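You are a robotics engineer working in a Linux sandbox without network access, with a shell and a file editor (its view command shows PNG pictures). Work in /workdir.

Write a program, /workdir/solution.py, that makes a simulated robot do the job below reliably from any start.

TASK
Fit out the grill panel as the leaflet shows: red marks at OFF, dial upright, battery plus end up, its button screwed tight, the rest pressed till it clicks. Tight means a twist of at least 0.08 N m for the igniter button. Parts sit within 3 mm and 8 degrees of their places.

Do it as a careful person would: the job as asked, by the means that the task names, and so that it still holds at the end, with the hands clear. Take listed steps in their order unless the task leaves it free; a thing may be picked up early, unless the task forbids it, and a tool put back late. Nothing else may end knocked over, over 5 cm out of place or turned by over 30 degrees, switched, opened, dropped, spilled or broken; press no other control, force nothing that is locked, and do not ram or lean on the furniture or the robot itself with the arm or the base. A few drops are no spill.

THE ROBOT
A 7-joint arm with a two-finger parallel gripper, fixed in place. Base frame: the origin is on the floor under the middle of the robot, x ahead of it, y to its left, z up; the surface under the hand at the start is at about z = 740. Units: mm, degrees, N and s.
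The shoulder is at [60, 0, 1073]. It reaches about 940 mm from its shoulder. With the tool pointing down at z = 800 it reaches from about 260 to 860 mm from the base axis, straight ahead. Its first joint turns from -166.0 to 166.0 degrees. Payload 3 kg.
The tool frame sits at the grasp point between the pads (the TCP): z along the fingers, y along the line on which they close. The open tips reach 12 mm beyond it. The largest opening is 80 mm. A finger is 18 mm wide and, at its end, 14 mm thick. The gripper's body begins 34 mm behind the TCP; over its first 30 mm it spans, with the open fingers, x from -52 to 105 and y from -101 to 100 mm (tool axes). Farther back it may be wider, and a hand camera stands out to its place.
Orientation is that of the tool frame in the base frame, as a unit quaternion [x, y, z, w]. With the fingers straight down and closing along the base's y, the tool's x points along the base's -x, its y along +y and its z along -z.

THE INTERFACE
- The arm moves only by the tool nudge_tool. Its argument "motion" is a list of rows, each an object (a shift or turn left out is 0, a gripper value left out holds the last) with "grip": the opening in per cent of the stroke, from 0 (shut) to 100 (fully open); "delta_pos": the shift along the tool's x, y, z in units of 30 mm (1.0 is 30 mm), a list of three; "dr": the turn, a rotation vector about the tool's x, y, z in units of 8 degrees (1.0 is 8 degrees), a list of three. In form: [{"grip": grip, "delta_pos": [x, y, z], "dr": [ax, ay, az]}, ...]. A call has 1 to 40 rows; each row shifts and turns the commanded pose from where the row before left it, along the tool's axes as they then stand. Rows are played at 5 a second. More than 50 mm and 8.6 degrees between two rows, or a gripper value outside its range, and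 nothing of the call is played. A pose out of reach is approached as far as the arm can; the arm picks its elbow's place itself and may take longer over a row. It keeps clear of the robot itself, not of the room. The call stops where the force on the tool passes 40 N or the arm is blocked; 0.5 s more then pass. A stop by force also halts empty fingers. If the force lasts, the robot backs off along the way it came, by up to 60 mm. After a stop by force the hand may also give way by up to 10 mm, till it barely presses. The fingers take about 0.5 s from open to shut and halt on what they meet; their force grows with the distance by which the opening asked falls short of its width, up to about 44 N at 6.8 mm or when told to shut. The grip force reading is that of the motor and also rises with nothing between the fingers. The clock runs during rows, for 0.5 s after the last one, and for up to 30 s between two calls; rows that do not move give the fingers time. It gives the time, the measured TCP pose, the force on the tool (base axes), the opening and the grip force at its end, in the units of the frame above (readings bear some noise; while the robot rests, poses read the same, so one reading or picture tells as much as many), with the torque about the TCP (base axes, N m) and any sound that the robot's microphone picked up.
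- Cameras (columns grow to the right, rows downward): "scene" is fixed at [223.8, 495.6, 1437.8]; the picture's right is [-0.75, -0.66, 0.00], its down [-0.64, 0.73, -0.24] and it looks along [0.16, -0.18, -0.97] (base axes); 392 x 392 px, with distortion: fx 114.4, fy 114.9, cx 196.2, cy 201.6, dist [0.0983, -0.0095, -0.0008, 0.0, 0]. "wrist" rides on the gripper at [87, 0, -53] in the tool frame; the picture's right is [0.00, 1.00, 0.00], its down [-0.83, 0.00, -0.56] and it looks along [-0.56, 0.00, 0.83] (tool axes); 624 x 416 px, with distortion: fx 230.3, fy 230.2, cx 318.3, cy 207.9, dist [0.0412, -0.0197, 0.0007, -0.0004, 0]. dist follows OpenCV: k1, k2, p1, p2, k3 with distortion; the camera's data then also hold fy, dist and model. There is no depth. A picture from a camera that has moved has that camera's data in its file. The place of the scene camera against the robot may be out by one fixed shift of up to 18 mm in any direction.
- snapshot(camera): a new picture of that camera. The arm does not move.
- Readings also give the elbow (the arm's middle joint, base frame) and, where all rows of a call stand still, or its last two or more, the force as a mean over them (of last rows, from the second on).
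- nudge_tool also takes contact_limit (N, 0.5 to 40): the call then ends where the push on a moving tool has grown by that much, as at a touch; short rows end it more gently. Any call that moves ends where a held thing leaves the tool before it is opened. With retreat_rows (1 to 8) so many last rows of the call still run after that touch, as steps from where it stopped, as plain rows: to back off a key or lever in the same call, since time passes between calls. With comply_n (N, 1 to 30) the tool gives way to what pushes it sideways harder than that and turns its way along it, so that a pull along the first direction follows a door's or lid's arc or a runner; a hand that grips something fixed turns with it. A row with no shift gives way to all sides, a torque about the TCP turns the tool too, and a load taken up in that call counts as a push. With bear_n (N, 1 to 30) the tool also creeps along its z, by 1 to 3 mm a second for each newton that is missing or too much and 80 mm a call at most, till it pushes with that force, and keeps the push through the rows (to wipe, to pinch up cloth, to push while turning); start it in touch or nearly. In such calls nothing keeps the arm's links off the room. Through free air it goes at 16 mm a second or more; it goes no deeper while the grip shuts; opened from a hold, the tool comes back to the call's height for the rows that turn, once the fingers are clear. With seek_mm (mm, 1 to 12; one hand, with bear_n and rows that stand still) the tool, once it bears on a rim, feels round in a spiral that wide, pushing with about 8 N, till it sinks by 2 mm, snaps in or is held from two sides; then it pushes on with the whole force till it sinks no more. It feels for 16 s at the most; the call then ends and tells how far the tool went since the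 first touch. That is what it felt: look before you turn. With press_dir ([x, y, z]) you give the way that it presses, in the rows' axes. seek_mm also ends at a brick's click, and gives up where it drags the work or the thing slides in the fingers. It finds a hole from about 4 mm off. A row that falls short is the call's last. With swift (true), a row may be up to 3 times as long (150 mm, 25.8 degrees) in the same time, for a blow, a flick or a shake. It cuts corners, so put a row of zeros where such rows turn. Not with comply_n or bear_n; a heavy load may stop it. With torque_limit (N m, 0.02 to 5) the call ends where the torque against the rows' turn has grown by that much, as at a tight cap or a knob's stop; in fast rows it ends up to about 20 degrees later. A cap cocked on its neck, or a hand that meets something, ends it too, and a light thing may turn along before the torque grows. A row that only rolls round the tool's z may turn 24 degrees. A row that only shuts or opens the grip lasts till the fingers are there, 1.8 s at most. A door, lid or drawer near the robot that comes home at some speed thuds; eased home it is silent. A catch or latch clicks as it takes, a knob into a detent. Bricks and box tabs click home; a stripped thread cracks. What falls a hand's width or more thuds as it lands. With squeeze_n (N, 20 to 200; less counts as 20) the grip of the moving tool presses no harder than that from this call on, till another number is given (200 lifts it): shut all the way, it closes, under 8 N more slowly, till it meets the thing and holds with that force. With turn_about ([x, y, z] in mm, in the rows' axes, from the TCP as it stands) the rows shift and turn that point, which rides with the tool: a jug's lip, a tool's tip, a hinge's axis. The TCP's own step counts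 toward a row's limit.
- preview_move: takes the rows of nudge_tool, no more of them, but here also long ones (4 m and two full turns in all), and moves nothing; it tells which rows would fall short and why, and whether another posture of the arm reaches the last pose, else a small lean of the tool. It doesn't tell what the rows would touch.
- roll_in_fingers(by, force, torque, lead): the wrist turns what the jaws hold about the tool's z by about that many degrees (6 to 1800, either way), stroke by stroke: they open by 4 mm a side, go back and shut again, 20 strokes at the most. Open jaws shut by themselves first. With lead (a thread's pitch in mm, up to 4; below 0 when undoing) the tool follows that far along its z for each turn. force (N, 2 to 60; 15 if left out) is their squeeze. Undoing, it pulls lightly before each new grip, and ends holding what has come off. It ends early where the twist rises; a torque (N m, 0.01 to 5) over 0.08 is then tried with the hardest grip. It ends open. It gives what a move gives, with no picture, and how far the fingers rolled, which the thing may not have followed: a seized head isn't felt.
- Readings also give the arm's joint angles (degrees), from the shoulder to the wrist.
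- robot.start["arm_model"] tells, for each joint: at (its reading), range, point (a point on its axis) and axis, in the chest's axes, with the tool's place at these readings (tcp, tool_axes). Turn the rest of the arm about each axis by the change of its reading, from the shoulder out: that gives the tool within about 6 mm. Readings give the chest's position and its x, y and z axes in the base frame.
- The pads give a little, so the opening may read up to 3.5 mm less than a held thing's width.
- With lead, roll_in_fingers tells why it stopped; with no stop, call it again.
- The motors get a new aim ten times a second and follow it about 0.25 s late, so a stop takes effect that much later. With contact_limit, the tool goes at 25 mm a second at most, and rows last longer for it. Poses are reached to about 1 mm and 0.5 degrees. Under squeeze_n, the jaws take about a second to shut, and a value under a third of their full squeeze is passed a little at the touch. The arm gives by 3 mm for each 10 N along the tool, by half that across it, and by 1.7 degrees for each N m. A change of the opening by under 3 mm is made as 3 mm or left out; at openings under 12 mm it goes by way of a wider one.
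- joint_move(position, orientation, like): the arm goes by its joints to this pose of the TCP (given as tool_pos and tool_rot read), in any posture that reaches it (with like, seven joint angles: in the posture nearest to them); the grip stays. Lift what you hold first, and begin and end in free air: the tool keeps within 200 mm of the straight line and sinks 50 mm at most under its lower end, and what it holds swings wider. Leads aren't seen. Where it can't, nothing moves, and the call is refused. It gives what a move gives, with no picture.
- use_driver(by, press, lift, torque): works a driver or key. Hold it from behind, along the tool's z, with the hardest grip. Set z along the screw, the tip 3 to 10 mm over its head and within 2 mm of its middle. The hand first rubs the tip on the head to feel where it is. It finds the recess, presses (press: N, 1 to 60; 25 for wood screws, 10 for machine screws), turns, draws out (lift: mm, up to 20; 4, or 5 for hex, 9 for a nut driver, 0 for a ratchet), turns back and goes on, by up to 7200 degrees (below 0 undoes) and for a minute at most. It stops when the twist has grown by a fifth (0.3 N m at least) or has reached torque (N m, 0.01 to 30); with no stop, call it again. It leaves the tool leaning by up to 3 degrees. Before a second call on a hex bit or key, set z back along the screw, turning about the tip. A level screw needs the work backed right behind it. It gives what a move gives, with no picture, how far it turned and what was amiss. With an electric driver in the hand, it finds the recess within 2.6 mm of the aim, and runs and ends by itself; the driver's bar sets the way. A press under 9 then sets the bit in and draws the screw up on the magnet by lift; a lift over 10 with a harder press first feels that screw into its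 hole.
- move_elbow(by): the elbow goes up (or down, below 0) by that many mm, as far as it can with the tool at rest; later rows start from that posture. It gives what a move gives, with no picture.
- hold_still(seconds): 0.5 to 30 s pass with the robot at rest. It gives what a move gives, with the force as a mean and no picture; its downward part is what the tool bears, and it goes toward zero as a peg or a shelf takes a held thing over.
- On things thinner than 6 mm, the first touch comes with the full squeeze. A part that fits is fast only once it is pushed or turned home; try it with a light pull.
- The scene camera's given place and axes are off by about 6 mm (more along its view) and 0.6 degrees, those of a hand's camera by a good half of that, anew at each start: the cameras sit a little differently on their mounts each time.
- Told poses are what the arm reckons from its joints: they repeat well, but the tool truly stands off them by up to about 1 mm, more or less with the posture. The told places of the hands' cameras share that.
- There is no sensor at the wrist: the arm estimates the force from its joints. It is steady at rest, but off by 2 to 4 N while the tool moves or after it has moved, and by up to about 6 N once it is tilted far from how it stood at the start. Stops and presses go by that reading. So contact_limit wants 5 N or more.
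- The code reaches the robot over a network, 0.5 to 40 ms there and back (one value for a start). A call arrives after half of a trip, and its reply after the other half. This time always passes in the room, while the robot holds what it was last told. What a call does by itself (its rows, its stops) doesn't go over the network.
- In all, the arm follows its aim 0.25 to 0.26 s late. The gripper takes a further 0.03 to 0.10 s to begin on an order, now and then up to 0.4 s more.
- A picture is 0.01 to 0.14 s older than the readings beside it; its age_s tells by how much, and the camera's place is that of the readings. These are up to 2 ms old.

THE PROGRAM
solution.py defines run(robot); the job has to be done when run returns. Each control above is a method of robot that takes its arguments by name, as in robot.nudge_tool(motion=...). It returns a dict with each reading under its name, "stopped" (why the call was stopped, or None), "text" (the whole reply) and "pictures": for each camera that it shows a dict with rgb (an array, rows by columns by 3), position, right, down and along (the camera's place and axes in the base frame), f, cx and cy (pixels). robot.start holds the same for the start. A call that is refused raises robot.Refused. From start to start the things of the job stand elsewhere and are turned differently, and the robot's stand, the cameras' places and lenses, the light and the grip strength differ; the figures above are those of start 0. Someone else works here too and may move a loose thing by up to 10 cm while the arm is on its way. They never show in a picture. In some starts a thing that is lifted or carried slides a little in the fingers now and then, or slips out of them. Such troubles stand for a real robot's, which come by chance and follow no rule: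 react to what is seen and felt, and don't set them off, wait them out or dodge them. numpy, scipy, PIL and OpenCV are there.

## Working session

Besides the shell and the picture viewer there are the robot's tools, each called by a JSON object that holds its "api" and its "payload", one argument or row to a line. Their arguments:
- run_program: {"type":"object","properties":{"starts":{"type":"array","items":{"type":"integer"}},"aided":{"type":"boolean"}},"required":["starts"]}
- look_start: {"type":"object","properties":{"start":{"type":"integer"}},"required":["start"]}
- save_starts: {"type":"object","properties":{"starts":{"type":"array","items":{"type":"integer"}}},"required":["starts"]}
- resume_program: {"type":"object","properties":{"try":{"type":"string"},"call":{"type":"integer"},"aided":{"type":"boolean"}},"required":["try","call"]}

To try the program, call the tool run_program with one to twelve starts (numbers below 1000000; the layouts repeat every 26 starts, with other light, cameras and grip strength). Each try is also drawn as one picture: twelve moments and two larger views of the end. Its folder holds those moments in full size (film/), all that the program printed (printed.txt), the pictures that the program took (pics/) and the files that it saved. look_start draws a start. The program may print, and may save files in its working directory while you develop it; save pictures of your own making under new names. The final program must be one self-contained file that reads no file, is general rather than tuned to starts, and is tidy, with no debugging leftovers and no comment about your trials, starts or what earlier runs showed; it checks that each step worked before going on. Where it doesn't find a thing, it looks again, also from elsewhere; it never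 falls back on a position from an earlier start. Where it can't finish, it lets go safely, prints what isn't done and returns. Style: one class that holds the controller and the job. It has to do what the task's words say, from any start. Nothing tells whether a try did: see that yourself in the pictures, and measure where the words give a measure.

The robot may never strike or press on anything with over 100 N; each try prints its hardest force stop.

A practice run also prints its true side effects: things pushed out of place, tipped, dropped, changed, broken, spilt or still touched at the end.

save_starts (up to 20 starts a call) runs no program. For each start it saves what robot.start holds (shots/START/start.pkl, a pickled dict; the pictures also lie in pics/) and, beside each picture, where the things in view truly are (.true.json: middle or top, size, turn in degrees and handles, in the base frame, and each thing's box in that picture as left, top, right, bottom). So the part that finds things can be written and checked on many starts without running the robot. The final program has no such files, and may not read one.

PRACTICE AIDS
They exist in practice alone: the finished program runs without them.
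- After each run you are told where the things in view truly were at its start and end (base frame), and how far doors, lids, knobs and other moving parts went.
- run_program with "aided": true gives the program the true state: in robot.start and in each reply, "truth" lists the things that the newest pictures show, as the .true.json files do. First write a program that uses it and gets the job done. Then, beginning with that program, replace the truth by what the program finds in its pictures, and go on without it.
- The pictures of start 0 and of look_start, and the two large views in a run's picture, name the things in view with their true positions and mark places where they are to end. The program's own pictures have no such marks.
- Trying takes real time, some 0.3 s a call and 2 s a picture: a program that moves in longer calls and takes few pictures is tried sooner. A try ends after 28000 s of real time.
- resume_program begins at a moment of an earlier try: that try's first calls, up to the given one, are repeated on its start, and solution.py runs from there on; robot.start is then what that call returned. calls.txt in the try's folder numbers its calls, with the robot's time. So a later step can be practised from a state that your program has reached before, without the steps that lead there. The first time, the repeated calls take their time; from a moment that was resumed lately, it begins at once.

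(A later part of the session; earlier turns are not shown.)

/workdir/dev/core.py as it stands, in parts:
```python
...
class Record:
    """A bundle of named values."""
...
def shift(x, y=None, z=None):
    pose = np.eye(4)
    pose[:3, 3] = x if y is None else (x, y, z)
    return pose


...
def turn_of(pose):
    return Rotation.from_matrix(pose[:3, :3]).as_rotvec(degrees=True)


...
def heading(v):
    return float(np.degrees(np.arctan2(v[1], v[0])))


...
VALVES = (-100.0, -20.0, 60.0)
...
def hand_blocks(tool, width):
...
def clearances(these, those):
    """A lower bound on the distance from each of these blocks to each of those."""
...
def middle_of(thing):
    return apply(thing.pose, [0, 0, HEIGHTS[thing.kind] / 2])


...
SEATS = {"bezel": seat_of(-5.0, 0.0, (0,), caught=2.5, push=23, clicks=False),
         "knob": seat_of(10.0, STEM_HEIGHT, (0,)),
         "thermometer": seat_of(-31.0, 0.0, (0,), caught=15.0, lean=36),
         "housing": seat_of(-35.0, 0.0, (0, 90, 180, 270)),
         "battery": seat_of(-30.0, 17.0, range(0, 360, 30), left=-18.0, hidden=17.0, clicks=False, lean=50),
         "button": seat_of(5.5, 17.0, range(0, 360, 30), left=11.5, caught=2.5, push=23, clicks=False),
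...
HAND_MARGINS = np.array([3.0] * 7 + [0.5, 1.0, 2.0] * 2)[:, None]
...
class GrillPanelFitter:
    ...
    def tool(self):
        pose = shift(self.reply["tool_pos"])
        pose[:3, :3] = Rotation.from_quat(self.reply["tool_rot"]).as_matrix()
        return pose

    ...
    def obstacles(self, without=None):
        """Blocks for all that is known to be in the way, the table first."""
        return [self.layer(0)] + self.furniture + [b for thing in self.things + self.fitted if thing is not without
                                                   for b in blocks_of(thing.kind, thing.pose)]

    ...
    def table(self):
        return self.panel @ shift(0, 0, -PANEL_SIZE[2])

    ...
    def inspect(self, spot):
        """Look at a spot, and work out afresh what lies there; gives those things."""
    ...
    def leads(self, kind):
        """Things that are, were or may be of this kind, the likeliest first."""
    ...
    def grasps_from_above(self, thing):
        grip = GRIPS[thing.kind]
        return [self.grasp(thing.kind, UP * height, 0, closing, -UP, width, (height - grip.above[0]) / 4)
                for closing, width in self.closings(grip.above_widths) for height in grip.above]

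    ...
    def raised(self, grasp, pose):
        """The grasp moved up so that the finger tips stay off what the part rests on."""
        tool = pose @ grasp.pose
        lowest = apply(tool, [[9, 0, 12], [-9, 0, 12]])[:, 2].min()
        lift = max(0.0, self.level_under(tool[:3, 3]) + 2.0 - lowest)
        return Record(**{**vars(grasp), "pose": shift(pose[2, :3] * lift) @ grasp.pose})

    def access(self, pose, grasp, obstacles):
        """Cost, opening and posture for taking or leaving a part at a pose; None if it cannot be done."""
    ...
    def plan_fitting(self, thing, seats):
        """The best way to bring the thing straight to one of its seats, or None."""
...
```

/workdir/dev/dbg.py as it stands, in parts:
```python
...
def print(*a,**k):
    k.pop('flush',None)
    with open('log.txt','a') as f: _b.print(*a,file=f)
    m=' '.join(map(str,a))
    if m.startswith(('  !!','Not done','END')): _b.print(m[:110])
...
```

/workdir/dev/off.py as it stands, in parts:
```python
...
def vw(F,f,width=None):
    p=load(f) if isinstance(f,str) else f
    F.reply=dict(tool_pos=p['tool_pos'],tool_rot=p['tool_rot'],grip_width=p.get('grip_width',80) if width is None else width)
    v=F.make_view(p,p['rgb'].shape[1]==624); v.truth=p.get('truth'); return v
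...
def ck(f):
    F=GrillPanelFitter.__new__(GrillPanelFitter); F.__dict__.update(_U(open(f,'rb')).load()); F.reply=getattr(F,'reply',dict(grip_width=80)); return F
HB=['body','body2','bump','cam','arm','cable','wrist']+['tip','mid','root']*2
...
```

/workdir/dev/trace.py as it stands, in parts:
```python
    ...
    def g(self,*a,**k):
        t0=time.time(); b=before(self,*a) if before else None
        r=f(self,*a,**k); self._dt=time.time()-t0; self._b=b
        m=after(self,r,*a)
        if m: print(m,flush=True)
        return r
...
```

```bash
cd /workdir && cat src/e_parts.py
```

```text
    # ------------------------------------------------------ the loose parts

    @property
    def table(self):
        return self.panel @ shift(0, 0, -PANEL_SIZE[2])

    def ground(self, view):
        """Masks of the pixels that would show the bare table and the bare face of the panel."""
        height, width = view.rgb.shape[:2]
        grid = np.stack(np.meshgrid(np.arange(0, width, 3) + 1, np.arange(0, height, 3) + 1), -1)
        eye = apply(inv(self.table), self.camera(view)[:3, 3])
        spots = apply(inv(self.table), self.on_plane(view, grid, self.table[2, 3]))
        low, high = np.array(WORK_AREA).T
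        inside = np.all((spots[:, :2] > low) & (spots[:, :2] < high), 1)
        for pose, *ranges in FURNITURE:
            start = apply(inv(pose), eye)
            cuts = (np.array(ranges).T[:, None] - start) / (apply(inv(pose), spots) - start + 1e-9)
            inside &= cuts.min(0).max(1).clip(0) > cuts.max(0).min(1).clip(max=1)
        inside = np.kron(inside.reshape(grid.shape[:2]), np.ones((3, 3), bool))[:height, :width]
        colours = self.render(view, [(PANEL, self.panel)] + self.fingers(view))
        colours[self.render(view, [(SHAPES[thing.kind], thing.pose) for thing in self.fitted]) > 0] = FLANK
        colours[-22:] = FINGER
        shrink = np.ones((5, 5), np.uint8)
        return [cv2.erode(mask.astype(np.uint8), shrink) > 0 for mask in (inside & (colours == 0), colours == STEEL)]

    def against_table(self, view, on_table):
        """Warmth, greenness and brightness, less those of the table near by, in sun or shade."""
        tones = self.tones(cv2.GaussianBlur(view.rgb, (0, 0), 0.6)) - self.table_tone(view)
        tones = np.dstack([tones[..., 0] + tones[..., 1], tones[..., 1] - tones[..., 0], tones[..., 2]]).astype(np.float32)
        small = cv2.blur(tones, (3, 3))[1::4, 1::4]
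        brown = on_table[1::4, 1::4] & (np.abs(small[..., 0] + 0.02) < 0.3) & (np.abs(small[..., 1]) < 0.11)
        gain = np.float32([250, 250, 70])
        coded = np.clip(small * gain + 128, 0, 255).astype(np.uint8)
        coded[~brown] = 255 * (np.indices(brown.shape).sum(0) % 2)[~brown][:, None]
        size = int(np.clip(8000 / (self.camera(view)[2, 3] - self.table[2, 3]), 15, 51)) | 1
        local = (cv2.medianBlur(coded, size) - np.float32(128)) / gain
        local *= np.clip(cv2.blur(brown.astype(np.float32), (size, size)) * 10 - 1, 0, 1)[..., None]
        return tones - cv2.resize(local, tones.shape[1::-1])

    def weigh(self, view):
        """For each pixel and colour, the log odds of that colour against the bare ground."""
        on_table, on_panel = self.ground(view)
        tones = self.against_table(view, on_table)
        chance = {colour: 0.01 + sum(share / np.prod(spread) / 15.7 * np.exp(
            -0.5 * (((tones - np.float32(mean)) / np.float32(spread)) ** 2).sum(-1)) for share, mean, spread in mixture)
            for colour, mixture in TONES.items()}
        bare = np.where(on_panel, chance[STEEL] + 0.2 * chance[METAL], chance[TABLE] + 0.3 * chance[WOOD])
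        view.odds = np.zeros(tones.shape[:2] + (16,), np.float32)
        for colour in set(TONES) - {TABLE}:
            view.odds[..., colour] = np.clip(np.log(chance[colour] / (chance[TABLE] if colour == WOOD else bare)), -3, 3)
        view.odds[on_panel, WOOD] = 0
        view.odds[on_panel, METAL] = 0
        view.open, view.on_panel = on_table | on_panel, on_panel
        view.odds[~view.open] = 0

    def window(self, view, point, radius, taken):
        """The odds round a point, coarsened to about a pixel for 1.5 mm; None if it is hardly seen."""
        at = self.pixels(view, point + np.vstack([np.zeros(3), np.eye(3)]))
        steps = at[1:] - at[0]
        camera = inv(self.camera(view))
        size = np.array(view.rgb.shape[1::-1])
        if apply(camera, point)[2] < 50 or np.any(at[0] < 4) or np.any(at[0] > size - 5):
            return None
        density = np.linalg.svd(steps)[1][0]
        coarse = max(1, int(density * 1.5 + 0.3))
        half = int(radius * density / coarse) + 1
        origin = np.rint(at[0]).astype(int) - half * coarse
        span = (2 * half + 1) * coarse
        low, high = np.maximum(origin, 0), np.minimum(origin + span, size)
        source = np.s_[low[1]:high[1], low[0]:high[0]]
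        odds = np.zeros((span, span, 16), np.float32)
        part = odds[low[1] - origin[1]:high[1] - origin[1], low[0] - origin[0]:high[0] - origin[0]]
        part[...] = np.where(taken[source][..., None], np.minimum(view.odds[source], 0) * 0.3, view.odds[source])
        part[..., 15] = view.open[source]
        if point[2] < self.panel[2, 3]:
            part[view.on_panel[source]] = 0
        odds = odds.reshape(2 * half + 1, coarse, 2 * half + 1, coarse, 16).mean((1, 3))
        seen = odds[half * 2 // 3:half * 4 // 3, half * 2 // 3:half * 4 // 3, 15].mean()
        return Record(view=view, camera=camera, odds=odds, origin=origin, scale=1 / coarse, half=half,
                      steps=steps / coarse, worth=seen * min(density, 1.2)) if seen > 0.15 else None

    def shape_of(self, kind, pose):
        """What shows of a loose thing."""
        in_block = kind == "battery" and pose[2, 2] > 0.9 and abs(pose[2, 3] - self.table_z - BATTERY_FOOT) < 10
        return BATTERY_IN_BLOCK if in_block else SHAPES[kind]

    def stencil(self, window, kind, pose):
        canvas = np.zeros(window.odds.shape[:2], np.uint8)
        self.draw(window.view, canvas, self.shape_of(kind, pose), window.camera @ pose, window.origin, window.scale)
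        if pose[2, 2] < -0.9:
            canvas[canvas == METAL] = STEEL
        return canvas

    def evidence(self, windows, kind, pose):
        """The log odds that the thing is there, and over how many open pixels they are summed."""
        total = area = 0.0
        for window in windows:
            canvas = self.stencil(window, kind, pose)
            rows, columns = np.nonzero(canvas)
            total += window.odds[rows, columns, canvas[rows, columns]].sum()
            area += window.odds[rows, columns, 15].sum()
        return total, area

    def best_shift(self, windows, kind, pose, shifts):
        """The best of these level shifts of a pose, and its log odds."""
        total = np.zeros(len(shifts), np.float32)
        for window in windows:
            canvas = self.stencil(window, kind, pose)
            x, y, width, height = cv2.boundingRect(canvas)
            if width == 0:
                continue
            patch = canvas[y:y + height, x:x + width]
            scores = sum(cv2.matchTemplate(window.planes[colour], (patch == colour).astype(np.float32), cv2.TM_CCORR)
                         for colour in np.flatnonzero(np.bincount(patch.ravel())[1:]) + 1)
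            total += self.sample(scores, (shifts @ window.steps[:2] + [x, y])[None])[0]
        best = int(np.argmax(total))
        return float(total[best]), shift(*shifts[best], 0) @ pose

    def polish(self, windows, thing):
        """Climb to the best place, turn and spin of a resting thing."""
        moves = [lambda by, pose: shift(by, 0, 0) @ pose, lambda by, pose: shift(0, by, 0) @ pose,
                 lambda by, pose: self.turned_about_middle(thing.kind, pose, 4 * by)]
        if thing.rolls:
            moves.append(lambda by, pose: pose @ turn(z=8 * by))
        thing.score, thing.area = self.evidence(windows, thing.kind, thing.pose)
        for step in (2.0, 2.0, 1.0, 1.0, 0.5):
            for move in moves:
                for by in (step, -step):
                    pose = move(by, thing.pose)
                    score, area = self.evidence(windows, thing.kind, pose)
                    if score > thing.score:
                        thing.score, thing.area, thing.pose = score, area, pose
                        break
        return thing

    @staticmethod
    def turned_about_middle(kind, pose, by):
        middle = apply(pose, [0, 0, HEIGHTS[kind] / 2])
        return shift(middle) @ turn(z=by) @ shift(-middle) @ pose

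    def identify(self, views, taken, spot, kinds):
        """The thing and pose that best explain the pictures near a spot on the table or the panel."""
        radius, play = (125, 30) if kinds == ["block"] else (62, 24)
        windows = [self.window(view, spot + [0, 0, 18], radius, mask) for view, mask in zip(views, taken)]
        windows = sorted(filter(None, windows), key=lambda window: -window.worth)[:3]
        if not windows:
            return None
        for window in windows:
            window.planes = np.ascontiguousarray(window.odds.transpose(2, 0, 1))
        shifts = np.stack(np.meshgrid(*[np.arange(-play, play + 1, 1.5)] * 2), -1).reshape(-1, 2)
        guesses = []
        for kind in kinds:
            for tilt, spins, period in RESTS[kind]:
                lifts = (0, BATTERY_FOOT) if (kind, tilt) == ("battery", 0) else (0,)
                rests = [shift(0, 0, lift) @ resting(kind, tilt, spin) for spin in spins for lift in lifts]
                step = 10 if kind == "block" else 30 if len(spins) > 1 else 20
                tries = [self.best_shift(windows[:2], kind, shift(spot) @ turn(z=yaw) @ rest, shifts)
                         for yaw in np.arange(0, period, step) for rest in rests]
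                for score, pose in sorted(tries, key=lambda t: -t[0])[:2]:
                    guesses.append(Record(kind=kind, pose=pose, tilt=tilt, rolls=len(spins) > 1, score=score))
        best = sorted(guesses, key=self.merit)[-7:]
        return max((self.polish(windows, guess) for guess in best), key=self.merit)

    @staticmethod
    def merit(guess):
        """Ways of lying that are seldom met need clearly better evidence."""
        return guess.score * (1.0 if guess.tilt in (0, 54, 81, 83) else 0.94)

    def claim(self, view, thing):
        """The pixels that a thing explains."""
        mask = (self.render(view, [(SHAPES[thing.kind], thing.pose)]) > 0).astype(np.uint8)
        mask = cv2.dilate(mask, np.ones((3, 3), np.uint8)) > 0
        if thing.kind == "block":
            mask &= view.odds[..., [BLUE, WHITE, RED, BLACK]].max(-1) < 0.3
        return mask

    def clues(self, view, taken, colours):
        """Spots where the picture shows something that is not explained yet, with their areas."""
        mask = ((view.odds[..., colours].max(-1) > 1.2) & ~taken).astype(np.uint8)
        mask = cv2.morphologyEx(cv2.morphologyEx(mask, cv2.MORPH_CLOSE, np.ones((3, 3))), cv2.MORPH_OPEN, np.ones((3, 3)))
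        count, labels, stats, _ = cv2.connectedComponentsWithStats(mask)
        depth = cv2.distanceTransform(cv2.copyMakeBorder(mask, 1, 1, 1, 1, cv2.BORDER_CONSTANT), cv2.DIST_L2, 3)[1:-1, 1:-1]
        found = []
        for label in range(1, count):
            rows, columns = np.nonzero(labels == label)
            inner = depth[rows, columns] > 0.6 * depth[rows, columns].max()
            rows, columns = rows[inner], columns[inner]
            k = np.argmin((rows - rows.mean()) ** 2 + (columns - columns.mean()) ** 2)
            level = (self.panel if view.on_panel[rows[k], columns[k]] else self.table)[2, 3]
            spot, *beside = self.on_plane(view, [columns[k], rows[k]] + np.eye(3, 2, -1), level + 20)
            area = np.linalg.norm(np.cross(*(beside - spot)))
            if area < 14 and stats[label, cv2.CC_STAT_AREA] * area > 110 and depth[rows[k], columns[k]] ** 2 * area > 12:
                found.append((stats[label, cv2.CC_STAT_AREA] * np.sqrt(area), np.r_[spot[:2], level]))
        return found

    def explain(self, views, centre=None, radius=np.inf):
        """Add to the known things those that these pictures show besides."""
        for view in views:
            if view.odds is None:
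                self.weigh(view)
        taken = [np.any([np.zeros_like(view.open)] + [self.claim(view, thing) for thing in self.things], 0)
                 for view in views]
        added = []
        for kinds, colours in ((["block"], [WOOD]), (list(SHAPES)[:-1], [BLACK, RIBS, RED, BLUE, WHITE])):
            tried = []
            for _ in range(24):
                clues = [clue for view, mask in zip(views, taken) for clue in self.clues(view, mask, colours)
                         if all(np.linalg.norm(clue[1] - spot) > 12 for spot in tried)
                         and (centre is None or np.linalg.norm((clue[1] - centre)[:2]) < radius)]
                if not clues or kinds == ["block"] and (len(tried) > 2 or self.known("block")):
                    break
                tried.append(max(clues, key=lambda clue: clue[0])[1])
                thing = self.identify(views, taken, tried[-1], kinds)
                if thing is not None and np.linalg.norm((middle_of(thing) - tried[-1])[:2]) > 15:
                    again = self.identify(views, taken, np.r_[middle_of(thing)[:2], tried[-1][2]], kinds)
                    thing = max(filter(None, (thing, again)), key=self.merit)
                if thing is not None and self.is_credible(thing):
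                    self.things.append(thing)
                    added.append(thing)
                    taken = [mask | self.claim(view, thing) for view, mask in zip(views, taken)]
        return added

    def is_credible(self, thing):
        """Whether the evidence is good, and the thing would not stand inside another."""
        others = [b for other in self.things if {other.kind, thing.kind} != {"block", "battery"}
                  for b in blocks_of(other.kind, other.pose)]
        others.append(block(self.panel, (-225, 225), (-60, 60), (-PANEL_SIZE[2], 0)))
        return (thing.score > (600 if thing.kind == "block" else 60) and thing.score > 0.6 * thing.area
                and clearances(blocks_of(thing.kind, thing.pose), others).min() > -5)

    def known(self, kind):
        return sorted((thing for thing in self.things if thing.kind == kind), key=lambda thing: -thing.score)

    def survey(self, looks):
        """Look over the whole table from above and note where everything lies."""
        self.open_to(0)
        views = [self.look_on_panel((*spot, -PANEL_SIZE[2]), distance, choices) for spot, distance, choices in looks]
        views = [view for view in views if view is not None]
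        self.forget_moved(views)
        self.explain(views)

    def views_of(self, spot, nearest):
        """Pictures of a spot from two sides, from as near as there is room."""
        outward = heading(spot - self.shoulder)
        views = []
        for distance in (nearest, nearest, nearest + 60, nearest + 60, nearest + 130):
            fresh = [(outward + bearing, steepness) for bearing, steepness in CLOSE_LOOKS if all(
                angle((downward(outward + bearing, 56 - steepness) @ MOUNT)[:3, 2], view.told[:3, 2]) > 27 for view in views)]
            view = self.look_at(spot, distance, fresh) if len(views) < 2 else None
            if view is not None:
                views.append(view)
        return views

    def inspect(self, spot):
        """Look at a spot, and work out afresh what lies there; gives those things."""
        views = self.views_of(spot, 190)
        if not views:
            return []
        near = [thing for thing in self.things if np.linalg.norm((middle_of(thing) - spot)[:2]) < 65]
        self.things = [thing for thing in self.things if thing not in near]
        self.gone += near
        self.forget_moved(views)
        found = self.explain(views, spot, 190)
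        for thing in found:
            self.refine(thing, views)
        return [thing for thing in found if np.linalg.norm((middle_of(thing) - spot)[:2]) < 65]

    def forget_moved(self, views):
        """Drop the things that these pictures should show but do not."""
        for view in views:
            if view.odds is None:
                self.weigh(view)
        for thing in list(self.things):
            windows = [self.window(view, middle_of(thing), 85 if thing.kind == "block" else 42, np.zeros_like(view.open))
                       for view in views]
            score, area = self.evidence([window for window in windows if window is not None], thing.kind, thing.pose)
            if area > 60 and score < 0.3 * area:
                self.things.remove(thing)
                self.gone.insert(0, thing)

    def refine(self, thing, views):
        """Fit a resting thing's edges closely; gives the share of them that was found."""
        start, middle = thing.pose, middle_of(thing)
        spread = np.array([3, 3, 0.4, 0.7, 0.7, 6, 12 if thing.rolls else 0.01])
        if not thing.tilt % 180:
            spread[3:5] = 0.2

        def pose_of(x):
            return shift(middle) @ twist(x[:6]) @ shift(-middle) @ start @ turn(z=x[6])

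        seen = self.fit_edges(views, self.shape_of(thing.kind, start), pose_of, spread, reaches=(4, 2.5, 1.5))
        thing.pose = seen.pose
        return seen.share

    def leads(self, kind):
        """Things that are, were or may be of this kind, the likeliest first."""
        def awkwardness(thing):
            on_panel = self.level_under(middle_of(thing)) > self.table_z + 1
            return abs(np.linalg.norm((middle_of(thing) - self.shoulder)[:2]) - 520) + 3 * thing.tilt - 2000 * on_panel

        return (sorted(self.known(kind), key=awkwardness) + [thing for thing in self.gone if thing.kind == kind][:3]
                + sorted((thing for thing in self.things if self.missing(thing.kind) < 0), key=lambda thing: -thing.tilt))

    def find(self, kind):
        """A loose thing of this kind, just measured from near by."""
        tried = []
        for looks in SURVEYS[::-1] + (None,):
            for _ in range(10):
                spots = [middle_of(thing) for thing in self.leads(kind)]
                spots = [spot for spot in spots if all(np.linalg.norm((spot - other)[:2]) > 20 for other in tried)]
                if not spots:
                    break
                tried.append(np.r_[spots[0][:2], min(spots[0][2], self.level_under(spots[0]) + 40)])
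                found = [thing for thing in self.inspect(tried[-1]) if thing.kind == kind]
                if found:
                    return min(found, key=lambda thing: np.linalg.norm(middle_of(thing) - tried[-1]))
            if looks:
                self.survey(looks)
                tried = []
        return None
```

```bash
cd /workdir && cat dev/off.py dev/tplan.py dev/trace.py dev/dbg.py dev/build.sh; ls shots | tr '\n' ' '; ls runs | tail -30 | tr '\n' ' '
```

```text
import sys,glob,pickle,time,json; sys.path.insert(0,'/workdir/dev')
from core import *
np.set_printoptions(precision=2,suppress=True,linewidth=160)
def load(f): return pickle.load(open(f,'rb'))
def fitter(s):
    return GrillPanelFitter(Record(start=load(f'/workdir/shots/{s%26}/start.pkl')))
def vw(F,f,width=None):
    p=load(f) if isinstance(f,str) else f
    F.reply=dict(tool_pos=p['tool_pos'],tool_rot=p['tool_rot'],grip_width=p.get('grip_width',80) if width is None else width)
    v=F.make_view(p,p['rgb'].shape[1]==624); v.truth=p.get('truth'); return v
def overlay(F,v,bodies,sc=2,crop=None):
    lab=F.render(v,bodies,scale=sc)
    im=cv2.resize(v.rgb,None,fx=sc,fy=sc,interpolation=cv2.INTER_CUBIC).clip(0,255).astype(np.uint8)
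    e=np.zeros(lab.shape,bool); e[1:]|=lab[1:]!=lab[:-1]; e[:,1:]|=lab[:,1:]!=lab[:,:-1]
    im[e]=(im[e]*0.4+np.array([0,153,0])).astype(np.uint8)
    if crop is not None:
        x,y,r=[int(c*sc) for c in crop]; im=np.pad(im,((r,r),(r,r),(0,0)))[y:y+2*r,x:x+2*r]
    return im
def sheet(ims,cols,f='/tmp/a.png'):
    h=max(i.shape[0] for i in ims);w=max(i.shape[1] for i in ims)
    W=np.zeros((h*((len(ims)+cols-1)//cols),w*cols,3),np.uint8)
    for k,i in enumerate(ims): W[k//cols*h:k//cols*h+i.shape[0],k%cols*w:k%cols*w+i.shape[1]]=i
    cv2.imwrite(f,W[...,::-1])
def dataset():
    for r,m,P in load('/workdir/dev/cal.pkl'):
        F=fitter(int(r.split('start')[1])); V=[vw(F,f) for f in sorted(glob.glob('/workdir/'+r+"/v*.pkl"))][-11:]
        F.mount_error,F.panel=m,P
        T={}
        for v in V:
            for t in (v.truth['things'] if isinstance(v.truth,dict) else v.truth): T[(t['name'],tuple(t['centre']))]=t
        yield r,F,V,list(T.values())
NAMES={'knob bezel':'bezel','burner knob':'knob','grill thermometer':'thermometer','igniter housing':'housing','igniter button':'button','igniter battery':'battery','parts block':'block','red rocker':'red rocker','blue rocker':'blue rocker'}
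def true_pose(t):
    "approximate: tilted things are taken to lean about y"
    return shift(t['centre'])@turn(z=t['yaw'])@turn(y=-t['tilt'])@shift(0,0,-t['size'][2]/2)
def crop_at(F,v,bodies,c,R=45,size=240,draw=True):
    px=F.pixels(v,np.array([c],float))[0]; d=np.linalg.norm(F.camera(v)[:3,3]-c); r=R*230/d*(1+((px-[318,208])**2).sum()/230**2*0.5)
    sc=size/2/r; M=np.array([[sc,0,size/2-px[0]*sc],[0,sc,size/2-px[1]*sc]])
    im=cv2.warpAffine(v.rgb,M,(size,size),flags=cv2.INTER_CUBIC).clip(0,255); im=(255*(im/255)**0.75).astype(np.uint8)
    if draw:
        lab=np.zeros((size,size),np.int32); org=px-(size/2+0.5)/sc+0.5
        for so,po in bodies: F.draw(v,lab,so,inv(F.camera(v))@po,origin=org,scale=sc)
        e=np.zeros(lab.shape,bool); e[1:]|=lab[1:]!=lab[:-1]; e[:,1:]|=lab[:,1:]!=lab[:,:-1]
        im[e]=(im[e]*0.4+np.array([0,153,0])).astype(np.uint8)
    return im
class _U(pickle.Unpickler):
    def persistent_load(self,k): return Record
def ck(f):
    F=GrillPanelFitter.__new__(GrillPanelFitter); F.__dict__.update(_U(open(f,'rb')).load()); F.reply=getattr(F,'reply',dict(grip_width=80)); return F
HB=['body','body2','bump','cam','arm','cable','wrist']+['tip','mid','root']*2
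def why(F,th,grasps,pose=None):
    obs=F.obstacles(without=th); pose=th.pose if pose is None else pose
    for g in grasps:
        g=F.raised(g,pose); tool=pose@g.pose
        c=clearances(hand_blocks(tool,g.width+8),obs); i,j=np.unravel_index(c.argmin(),c.shape)
        cb=min(F.room(tool@shift(0,0,-50*s),obs,g.width+8) for s in (.3,.6,1))
        J=F.posture(tool); a=F.access(tool,g.width,obs) if 'width' in F.access.__code__.co_varnames else F.access(tool,g,obs)
        print(round(heading(tool[:3,1])),'lean',round(angle(tool[:3,2],-UP)),HB[i],j,round(c.min(),1),'back',round(cb,1),'arm',None if J is None else round(clearances(F.arm_blocks(J),obs).min()),a and round(a.cost,1))
def T_of(v): return (v.truth['things'] if isinstance(v.truth,dict) else v.truth) or []
def pic(run,n):
    p=load(glob.glob(f'/workdir/runs/{run}/v{n:03d}.pkl')[0]); F=fitter(0); F.mount_error=p['mount']; F.panel=p['panel']; F.table_z=p['table_z']; v=vw(F,p); v.held=p.get('held'); return F,v
def nearest(v,kind,at=None):
    at=v.tool[:3,3] if at is None else at
    T=[t for t in T_of(v) if NAMES.get(t['name'])==kind]
    return min(T,key=lambda t:np.linalg.norm(np.array(t['centre'])-at)) if T else None
exec(open('/workdir/dev/off.py').read())
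import copy
def world(r,F,V,T):
    F.reply=dict(grip_width=80); F.table_z=F.table[2,3]
    F.furniture=([block(F.table@pose,*ranges) for pose,*ranges in FURNITURE]+[block(F.panel,(-225,225),(-60,60),(-PANEL_SIZE[2],0))]+[block(F.panel,(x-4,x+4),(-4,4),(0,STEM_HEIGHT),True) for x in VALVES])
    import os
    c='/tmp/things_%s.pkl'%r[-2:]
    if not os.path.exists(c): F.explain(V[6:]); pickle.dump([vars(t) for t in F.things],open(c,'wb'))
    F.things=[Record(**d) for d in load(c)]
def solve_part(F,th,place):
    kind=th.kind; out=[]
    seats=[Record(pose=F.panel@shift(*place,SEATS[kind].left)@turn(z=yaw),cost=0.0) for yaw in SEATS[kind].yaws]
    for _ in range(5):
        p=F.plan_fitting(th,seats); L=lambda t:round(angle(t[:3,2],-UP))
        if p:
            out.append(f"fit{L(p.pick.tool)}>{L(p.place.tool)}" if L(p.pick.tool) or p.cost>2 else ''); F.things.remove(th); F.fitted.append(Record(kind=kind,pose=p.goal.pose)); return out
        p=F.plan_staging(th,seats)
        if not p: out.append('NONE'); F.things.remove(th); return out
        out.append(f"{th.tilt}>{p.goal.tilt}({L(p.pick.tool)}>{L(p.place.tool)} s{round(7*p.goal.cost**.5)})"); th.pose,th.tilt=p.goal.settled,p.goal.tilt
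    out.append('LOOP'); return out
if __name__=='__main__':
  for r,F,V,T in dataset():
    if len(sys.argv)>1 and r[-2:] not in sys.argv: continue
    world(r,F,V,T); msg=[]; t0=time.time()
    for kind,place in STEPS:
        L=F.leads(kind)
        if not L: continue
        o=' '.join(solve_part(F,L[0],place)).strip()
        if o: msg.append(kind+': '+o)
    print(r[-2:],f'{time.time()-t0:.0f}s',' | '.join(msg),flush=True)


# ---- tracing
def _T(F):
    T=getattr(F,'_truth',None)
    return (T['things'] if isinstance(T,dict) else T) or []
_NAMES={'bezel':'knob bezel','knob':'burner knob','thermometer':'grill thermometer','housing':'igniter housing','button':'igniter button','battery':'igniter battery'}
def terr(F,kind,pose):
    c=apply(pose,[0,0,HEIGHTS[kind]/2]); T=[t for t in _T(F) if t['name']==_NAMES.get(kind,kind)]
    if not T: return ''
    t=min(T,key=lambda t:np.linalg.norm(c-t['centre']))
    per={'housing':90,'red rocker':180,'blue rocker':180,'battery':1,'button':1}.get(kind,360)
    return f"[err {np.round(c-t['centre'],1)} yaw {wrap(heading(pose[:3,0])-t['yaw'],per):.1f} tilt {t['tilt']}]"
def _wrap(name,after,before=None):
    f=getattr(GrillPanelFitter,name)
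    def g(self,*a,**k):
        t0=time.time(); b=before(self,*a) if before else None
        r=f(self,*a,**k); self._dt=time.time()-t0; self._b=b
        m=after(self,r,*a)
        if m: print(m,flush=True)
        return r
    setattr(GrillPanelFitter,name,g)
def _rel(F,seat):
    d=inv(seat)@F.tool@F.held.pose; return f"{np.round(d[:3,3],1)}"
def _lean(t): return round(angle(t[:3,2],-UP))
def _plan(F,r,*a):
    if len(a)>2: return None
    return None if r is None else f"  plan c={r.cost:.1f} lean {_lean(r.pick.tool)}->{_lean(r.place.tool)} open {r.pick.opening}/{r.place.opening} to {getattr(r.goal,'tilt','seat')} ({F._dt:.0f}s)"
_wrap('survey',lambda F,r,*a:'survey '+' '.join(f"{t.kind}{t.tilt or ''}" for t in F.things))
_wrap('do_step',lambda F,r,k,p:f"=== {k} {r or 'done'} t={F.reply['time']:.0f} call={NCALL[0]+F._n}",lambda F,k,p:checkpoint(F,'step%d'%STEPS.index((k,p))))
_wrap('find',lambda F,r,k:r and f"  found {k} tilt {r.tilt} r={np.linalg.norm((middle_of(r)-F.shoulder)[:2]):.0f} pic{F._n} {terr(F,k,r.pose)}")
_wrap('plan_fitting',_plan); _wrap('plan_staging',_plan)
_wrap('grip',lambda F,r,th,p:f"  picked w={F.width} {terr(F,th.kind,th.pose)}")
_fe=GrillPanelFitter.fit_edges
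def _fe2(self,*a,**k):
    r=_fe(self,*a,**k); self._sh=getattr(self,'_sh',[])[-11:]+[round(float(r.share),2)]; return r
GrillPanelFitter.fit_edges=_fe2
def _mh(F,r,v):
    d=inv(F._b)@F.held.pose
    return f"  held pic{F._n} {F._sh[-6:]} {np.round(F._b[:3,:3]@d[:3,3],1)} {np.round(turn_of(d),1)} {terr(F,F.held.kind,v.tool@F.held.pose)}"
_wrap('measure_held',_mh,lambda F,*a:F.held.pose.copy())
_wrap('confirm',lambda F,r,th:f"  confirm {F._sh[-1]} moved {np.round(middle_of(th)-F._b,1)}",lambda F,th:middle_of(th))
_wrap('panel_error',lambda F,r,*a:f"  panel {np.round(r[:3,3],1)}")
def _ci(F,r,tool,way,d,lim):
    if way is UP: return f"  lowered {r} off {np.round((F.tool[:3,3]-tool[:3,3]),1)} F={F.reply['force']}"
    if not r: return f"  approach stopped {np.round((F.tool[:3,3]-tool[:3,3]),1)} F={F.reply['force']}"
_wrap('close_in',_ci)
_wrap('bear',lambda F,r,n,*a:f"    bear{n} moved {np.round(F.tool[:3,3]-F._b,1)} Fz={F.reply['force'][2]} {(F.reply['stopped'] or '')[:50]}",lambda F,*a:F.tool[:3,3])
_wrap('press_with_tips',lambda F,r,th:f"  tips: top high by {th.pose[2,3]-th.home[2,3]:.1f}")
_wrap('tighten',lambda F,r,*a:f"  rolled {F.reply.get('fingers rolled')} z={F.tool[2,3]-F._b:.1f}",lambda F,*a:F.tool[2,3])
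_wrap('examine',lambda F,r,th:f"  check pic{F._n} {r.share:.2f} high {r.high:.1f} skew {r.skew:.1f} seat{terr(F,th.kind,th.home)}")
_FF=[None]
def _finit(self,m):
    Exception.__init__(self,m); F=_FF[0]
    print(f"  !! {m} (pic{getattr(F,'_n',0)} call {NCALL[0]+getattr(F,'_n',0)})")
Failure.__init__=_finit
_wrap('recover',lambda *a:None,lambda F,*a:_FF.__setitem__(0,F))
_wrap('put_aside',lambda F,r:"  put aside")
_wrap('drag_free',lambda F,r,th:f"  dragged {th.kind} moved {np.round(F.tool[:3,3]-F._b,0)}",lambda F,th:middle_of(th))
_wrap('lower_into',lambda F,r,seat,*a:f"  into {r} h={F.height_over(seat):.1f}")
_wrap('run',lambda F,r:f"END t={F.reply['time']:.0f} real={F._dt:.0f}s")


import pickle as _pickle, builtins as _b
def print(*a,**k):
    k.pop('flush',None)
    with open('log.txt','a') as f: _b.print(*a,file=f)
    m=' '.join(map(str,a))
    if m.startswith(('  !!','Not done','END')): _b.print(m[:110])
VERBOSE=False
_look = GrillPanelFitter.look
def _saving_look(self, camera="wrist"):
    r = self.robot.snapshot(camera=camera)
    p = dict(r["pictures"][camera])
    self._n = getattr(self, "_n", 0) + 1
    p.update(tool_pos=self.reply["tool_pos"], tool_rot=self.reply["tool_rot"], grip_width=self.width, truth=r.get("truth"),
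             held=self.held and (self.held.kind,self.held.pose), mount=self.mount_error, panel=self.panel, table_z=self.table_z, joints=self.reply["joint angles"])
    self._truth = r.get("truth")
    _pickle.dump(p, open("v%03d.pkl" % self._n, "wb"))
    if VERBOSE: print("   [pic %d t=%.0f]" % (self._n, self.reply["time"]))
    return self.make_view(p, camera == "wrist")
GrillPanelFitter.look = _saving_look
np.set_printoptions(precision=2, suppress=True, linewidth=160)
import time, os
_call = GrillPanelFitter.call
NCALL=[0]
def _logging_call(self, name, **a):
    NCALL[0]+=1
    try: r=_call(self,name,**a)
    finally:
        with open('calls.log','a') as f: _b.print(NCALL[0]+getattr(self,'_n',0),name,{k:(len(v) if k=='motion' else v) for k,v in a.items() if k not in('like','orientation','press_dir','position')},self.reply['text'].replace('\n',' | '),file=f)
    for l in r['text'].split('\n'):
        if l.startswith('heard'): print('      <<',l,'>> t=%.1f'%r['time'])
    return r
GrillPanelFitter.call=_logging_call
class _P(_pickle.Pickler):
    def persistent_id(self,o): return 'Record' if o is Record else None
class _U(_pickle.Unpickler):
    def persistent_load(self,k): return Record
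def checkpoint(F,name,extra=None):
    d={k:v for k,v in F.__dict__.items() if k not in('robot','reply','_truth')}
    d['reply']={k:v for k,v in F.reply.items() if k not in('pictures','truth')}
    d['extra']=extra
    with open(name+'.ck','wb') as f: _P(f).dump(d)
    name.startswith('step') or print('CHECKPOINT',name,'call',NCALL[0]+getattr(F,'_n',0),'t',F.reply['time'])
def restore(robot,f):
    F=GrillPanelFitter.__new__(GrillPanelFitter); F.__dict__.update(_U(open(f,'rb')).load()); F.robot=robot; F.reply=robot.start; return F

_travel=GrillPanelFitter.travel
def _ck_travel(self,target,joints=None):
    try: return _travel(self,target,joints)
    except Failure as e:
        'way' in str(e) and checkpoint(self,'travel%d'%NCALL[0],(target,joints)); raise
GrillPanelFitter.travel=_ck_travel
#!/bin/bash
cd /workdir
cat src/*.py > dev/core.py
if [ -n "$1" ]; then cat dev/core.py "$@" > solution.py; fi
0 1 10 11 12 13 14 15 16 17 18 19 2 20 21 22 23 24 25 3 4 5 6 7 8 9 013_start41 013_start44 013_start47 013_start50 014_start32 015_start32 016_start32 017_start32 018_start32 019_start32 020_start32 021_start32 022_start32 023_start32 024_start32 025_start32 026_start32 027_start46 028_start46 029_start46 030_start53 030_start56 030_start70 030_start73 031_start57 031_start60 031_start67 031_start68 031_start76 031_start82 
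```

```bash
cd /workdir && export OMP_NUM_THREADS=1 && head -20 runs/031_start60/log.txt && cat > /tmp/d60.py <<'E'
exec(open('/workdir/dev/off.py').read())
F=ck('/workdir/runs/031_start60/step0.ck')
print(F.panel[:3,3],heading(F.panel[:3,0]),F.shoulder)
for t in F.things: print(t.kind,t.tilt,middle_of(t))
kind='bezel'
th=F.leads('bezel')[0]
for place in [(x,0) for x in VALVES]:
    seat=F.panel@shift(*place,SEATS[kind].left)
    obs=F.obstacles(without=th)
    G=F.grasps_from_above(th)
    print(place,seat[:3,3],[ (round(heading((seat@g.pose)[:3,1])), (a:=F.access(seat,F.raised(g,seat),obs)) and round(a.cost,1)) for g in G[::2]])
print([ (round(heading((th.pose@g.pose)[:3,1])), (a:=F.access(th.pose,F.raised(g,th.pose),obs)) and round(a.cost,1)) for g in G[::2]])
E
python3 /tmp/d60.py
```

```text
survey block bezel bezel bezel thermometer knob knob knob housing83 red rocker81 button blue rocker81 battery
  found bezel tilt 0 r=500 pic13 [err [-0.  -0.5  0.5] yaw 0.2 tilt 0]
  lowered False off [ 0.1 -0.4 -0.9] F=[0.5, 0.1, 0.0]
    bear6 moved [0.4 0.3 0. ] Fz=7.7 
  dragged bezel moved [ 35. -18.  52.]
  found bezel tilt 0 r=531 pic15 [err [-1.3 -0.1  0.3] yaw -0.6 tilt 0]
  lowered False off [ 0.4  0.2 -0.7] F=[-1.7, -0.7, 2.8]
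    bear6 moved [-0.3 -0.1  0. ] Fz=6.1 
  dragged bezel moved [ -4. -51.  52.]
  found bezel tilt 0 r=517 pic17 [err [-0.2 -0.1  0.5] yaw -0.6 tilt 0]
  lowered False off [ 0.8  0.2 -0.9] F=[-0.5, -1.1, 0.0]
    bear6 moved [-0.3 -0.1  0. ] Fz=6.4 
  dragged bezel moved [ 12. -44.  51.]
  found bezel tilt 0 r=524 pic19 [err [-0.8 -0.4  0.8] yaw -0.5 tilt 0]
  lowered False off [-0.3  0.2 -1.2] F=[0.0, 0.9, 0.9]
    bear6 moved [0.4 0.1 0. ] Fz=4.7 
  dragged bezel moved [-38.  42.  51.]
  found bezel tilt 0 r=519 pic21 [err [-1.3 -0.7  0.6] yaw -0.5 tilt 0]
  lowered False off [ 1.2  0.4 -1.1] F=[-1.8, 0.8, 1.5]
    bear6 moved [-0.4 -0.2  0. ] Fz=5.6 
[547.28 404.05 794.4 ] -45.025875941712876 [  60.    -0.1 1072.8]
block 0 [862.53 271.06 758.4 ]
bezel 0 [467.71 288.2  747.05]
bezel 0 [429.93 668.05 747.05]
bezel 0 [334.8  598.46 747.05]
thermometer 0 [539.47  96.63 762.55]
knob 0 [343.93 334.91 753.55]
knob 0 [325.66 731.25 753.55]
knob 0 [167.92 515.16 753.55]
housing 83 [735.59 -39.93 753.87]
red rocker 81 [460.58 204.1  750.78]
button 0 [723.64  93.   752.9 ]
blue rocker 81 [862.89  82.77 750.78]
battery 0 [884.26 237.56 784.65]
(-100.0, 0) [476.6 474.8 789.4] [(-45, np.float64(0.5)), (-30, np.float64(0.6)), (-15, np.float64(1.3)), (0, np.float64(1.7)), (15, np.float64(1.5)), (30, np.float64(0.9)), (45, np.float64(0.5)), (60, np.float64(0.5)), (75, np.float64(0.5)), (90, np.float64(0.5)), (105, np.float64(0.5)), (120, np.float64(0.5)), (135, np.float64(0.5)), (150, np.float64(0.5)), (165, np.float64(0.5)), (180, np.float64(0.5)), (-165, np.float64(0.5)), (-150, np.float64(0.5)), (-135, np.float64(0.5)), (-120, np.float64(0.5)), (-105, np.float64(0.5)), (-90, np.float64(0.5)), (-75, np.float64(0.5)), (-60, np.float64(0.5))]
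(-20.0, 0) [533.14 418.2  789.4 ] [(-45, np.float64(0.5)), (-30, np.float64(0.9)), (-15, np.float64(1.5)), (0, np.float64(1.7)), (15, np.float64(1.3)), (30, np.float64(0.6)), (45, np.float64(0.5)), (60, np.float64(0.5)), (75, np.float64(0.5)), (90, np.float64(0.5)), (105, np.float64(0.5)), (120, np.float64(0.5)), (135, np.float64(0.5)), (150, np.float64(0.5)), (165, np.float64(0.5)), (180, np.float64(0.5)), (-165, np.float64(0.5)), (-150, np.float64(0.5)), (-135, np.float64(0.5)), (-120, np.float64(0.5)), (-105, np.float64(0.5)), (-90, np.float64(0.5)), (-75, np.float64(0.5)), (-60, np.float64(0.5))]
(60.0, 0) [589.69 361.61 789.4 ] [(-45, np.float64(0.6)), (-30, np.float64(1.2)), (-15, np.float64(1.7)), (0, np.float64(1.5)), (15, np.float64(0.9)), (30, np.float64(0.5)), (45, np.float64(0.5)), (60, np.float64(0.5)), (75, np.float64(0.5)), (90, np.float64(0.5)), (105, np.float64(0.5)), (120, np.float64(0.5)), (135, np.float64(0.5)), (150, np.float64(0.5)), (165, np.float64(0.5)), (180, np.float64(0.5)), (-165, np.float64(0.5)), (-150, np.float64(0.5)), (-135, np.float64(0.5)), (-120, np.float64(0.5)), (-105, np.float64(0.5)), (-90, np.float64(0.5)), (-75, np.float64(0.5)), (-60, np.float64(0.5))]
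[(-34, np.float64(0.6)), (-19, np.float64(1.2)), (-4, None), (11, None), (26, None), (41, None), (56, None), (71, None), (86, None), (101, None), (116, np.float64(0.1)), (131, np.float64(0.1)), (146, np.float64(0.1)), (161, np.float64(0.4)), (176, None), (-169, None), (-154, None), (-139, None), (-124, None), (-109, None), (-94, None), (-79, None), (-64, np.float64(0.3)), (-49, np.float64(0.3))]
```

```bash
cd /workdir && export OMP_NUM_THREADS=1 && cat > /tmp/d60.py <<'E'
exec(open('/workdir/dev/off.py').read())
F=ck('/workdir/runs/031_start60/step0.ck')
kind='bezel'
th=F.leads('bezel')[0]; print(middle_of(th),F.table_z,F.table[2,3])
seats=[Record(pose=F.panel@shift(-100,0,SEATS[kind].left),cost=0.0)]
p=F.plan_fitting(th,seats); print(p and p.cost)
V=[vw(F,f'/workdir/runs/031_start60/v{n:03d}.pkl') for n in (12,13)]
spot=middle_of(th)
it=iter(V); F.views_of=lambda *a:V
f=F.inspect(spot); print([(t.kind,t.tilt,middle_of(t),turn_of(t.pose)) for t in f])
for t in F.things: print(t.kind,t.tilt,middle_of(t))
th=f[0]
p=F.plan_fitting(th,seats); print(p and p.cost)
obs=F.obstacles(without=th)
G=F.grasps_from_above(th)
for g in G[::6]:
    r=F.raised(g,th.pose); tool=th.pose@r.pose
    c=clearances(hand_blocks(tool,g.width),obs)-HAND_MARGINS; i,j=np.unravel_index(c.argmin(),c.shape)
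    print(round(heading(tool[:3,1])),HB[i],j,c.min(),(a:=F.access(th.pose,r,obs)) and a.cost)
E
python3 /tmp/d60.py; sed -n 1,12p runs/031_start60/calls.log | cut -c1-200 >/dev/null; grep -n "found\|===" runs/031_start60/log.txt | cut -c1-110 | sed -n '1,3p;17,22p;34,42p'
```

```text
[467.71 288.2  747.05] 739.4015837201853 739.4015837201853
0.6388888969325768
[('bezel', 0, array([468.99, 287.47, 747.5 ]), array([  0.01,  -0.  , -34.79]))]
block 0 [862.53 271.06 758.4 ]
bezel 0 [429.93 668.05 747.05]
bezel 0 [334.8  598.46 747.05]
thermometer 0 [539.47  96.63 762.55]
knob 0 [343.93 334.91 753.55]
knob 0 [325.66 731.25 753.55]
knob 0 [167.92 515.16 753.55]
housing 83 [735.59 -39.93 753.87]
red rocker 81 [460.58 204.1  750.78]
button 0 [723.64  93.   752.9 ]
blue rocker 81 [862.89  82.77 750.78]
battery 0 [884.26 237.56 784.65]
battery 90 [487.94 406.37 801.52]
blue rocker 81 [451.7  494.28 805.82]
bezel 0 [468.99 287.47 747.5 ]
battery 90 [504.24 464.12 801.47]
battery 90 [522.62 384.52 801.47]
battery 90 [489.66 503.54 801.51]
None
-35 cam 59 -5.1117020359659655 None
10 body 9 -3.5343723611374784 None
55 body 59 -17.68219411475779 None
100 body 9 -3.533889227861245 None
145 tip 0 8.450128009439993 0.1355025877592523
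-170 body 9 -3.5343723611374784 None
-125 body 59 -17.68219411475779 None
-80 body 9 -3.533889227861245 None
2:  found bezel tilt 0 r=500 pic13 [err [-0.  -0.5  0.5] yaw 0.2 tilt 0]
6:  found bezel tilt 0 r=531 pic15 [err [-1.3 -0.1  0.3] yaw -0.6 tilt 0]
10:  found bezel tilt 0 r=517 pic17 [err [-0.2 -0.1  0.5] yaw -0.6 tilt 0]
66:=== bezel it could not be brought home t=847 call=220
68:  found bezel tilt 0 r=515 pic45 [err [-0.5 -0.4  0.9] yaw -0.7 tilt 0]
72:  found bezel tilt 0 r=523 pic47 [err [-0.5 -0.5  0.5] yaw -0.6 tilt 0]
76:  found bezel tilt 0 r=517 pic49 [err [-0.6 -0.5  0.8] yaw -0.5 tilt 0]
80:  found bezel tilt 0 r=526 pic51 [err [-0.8 -1.   0.5] yaw -0.5 tilt 0]
84:  found bezel tilt 0 r=520 pic53 [err [-1.2 -0.5  1.1] yaw -0.3 tilt 0]
132:=== bezel it could not be brought home t=1536 call=412
134:  found bezel tilt 0 r=516 pic77 [err [-0.4 -0.4  0.7] yaw -0.6 tilt 0]
138:  found bezel tilt 0 r=513 pic79 [err [-0.3 -0.6  0.8] yaw 0.3 tilt 0]
142:  found bezel tilt 0 r=517 pic81 [err [-1.4 -0.5  0.2] yaw -0.1 tilt 0]
146:  found bezel tilt 0 r=515 pic83 [err [-0.4 -0.4  0.6] yaw -0.1 tilt 0]
150:  found bezel tilt 0 r=520 pic85 [err [-0.1 -0.5  0.8] yaw 0.2 tilt 0]
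154:  found bezel tilt 0 r=518 pic87 [err [ 0.4  0.1 -0.2] yaw 0.0 tilt 0]
159:  found bezel tilt 0 r=659 pic91 
163:  found bezel tilt 0 r=627 pic93 
```

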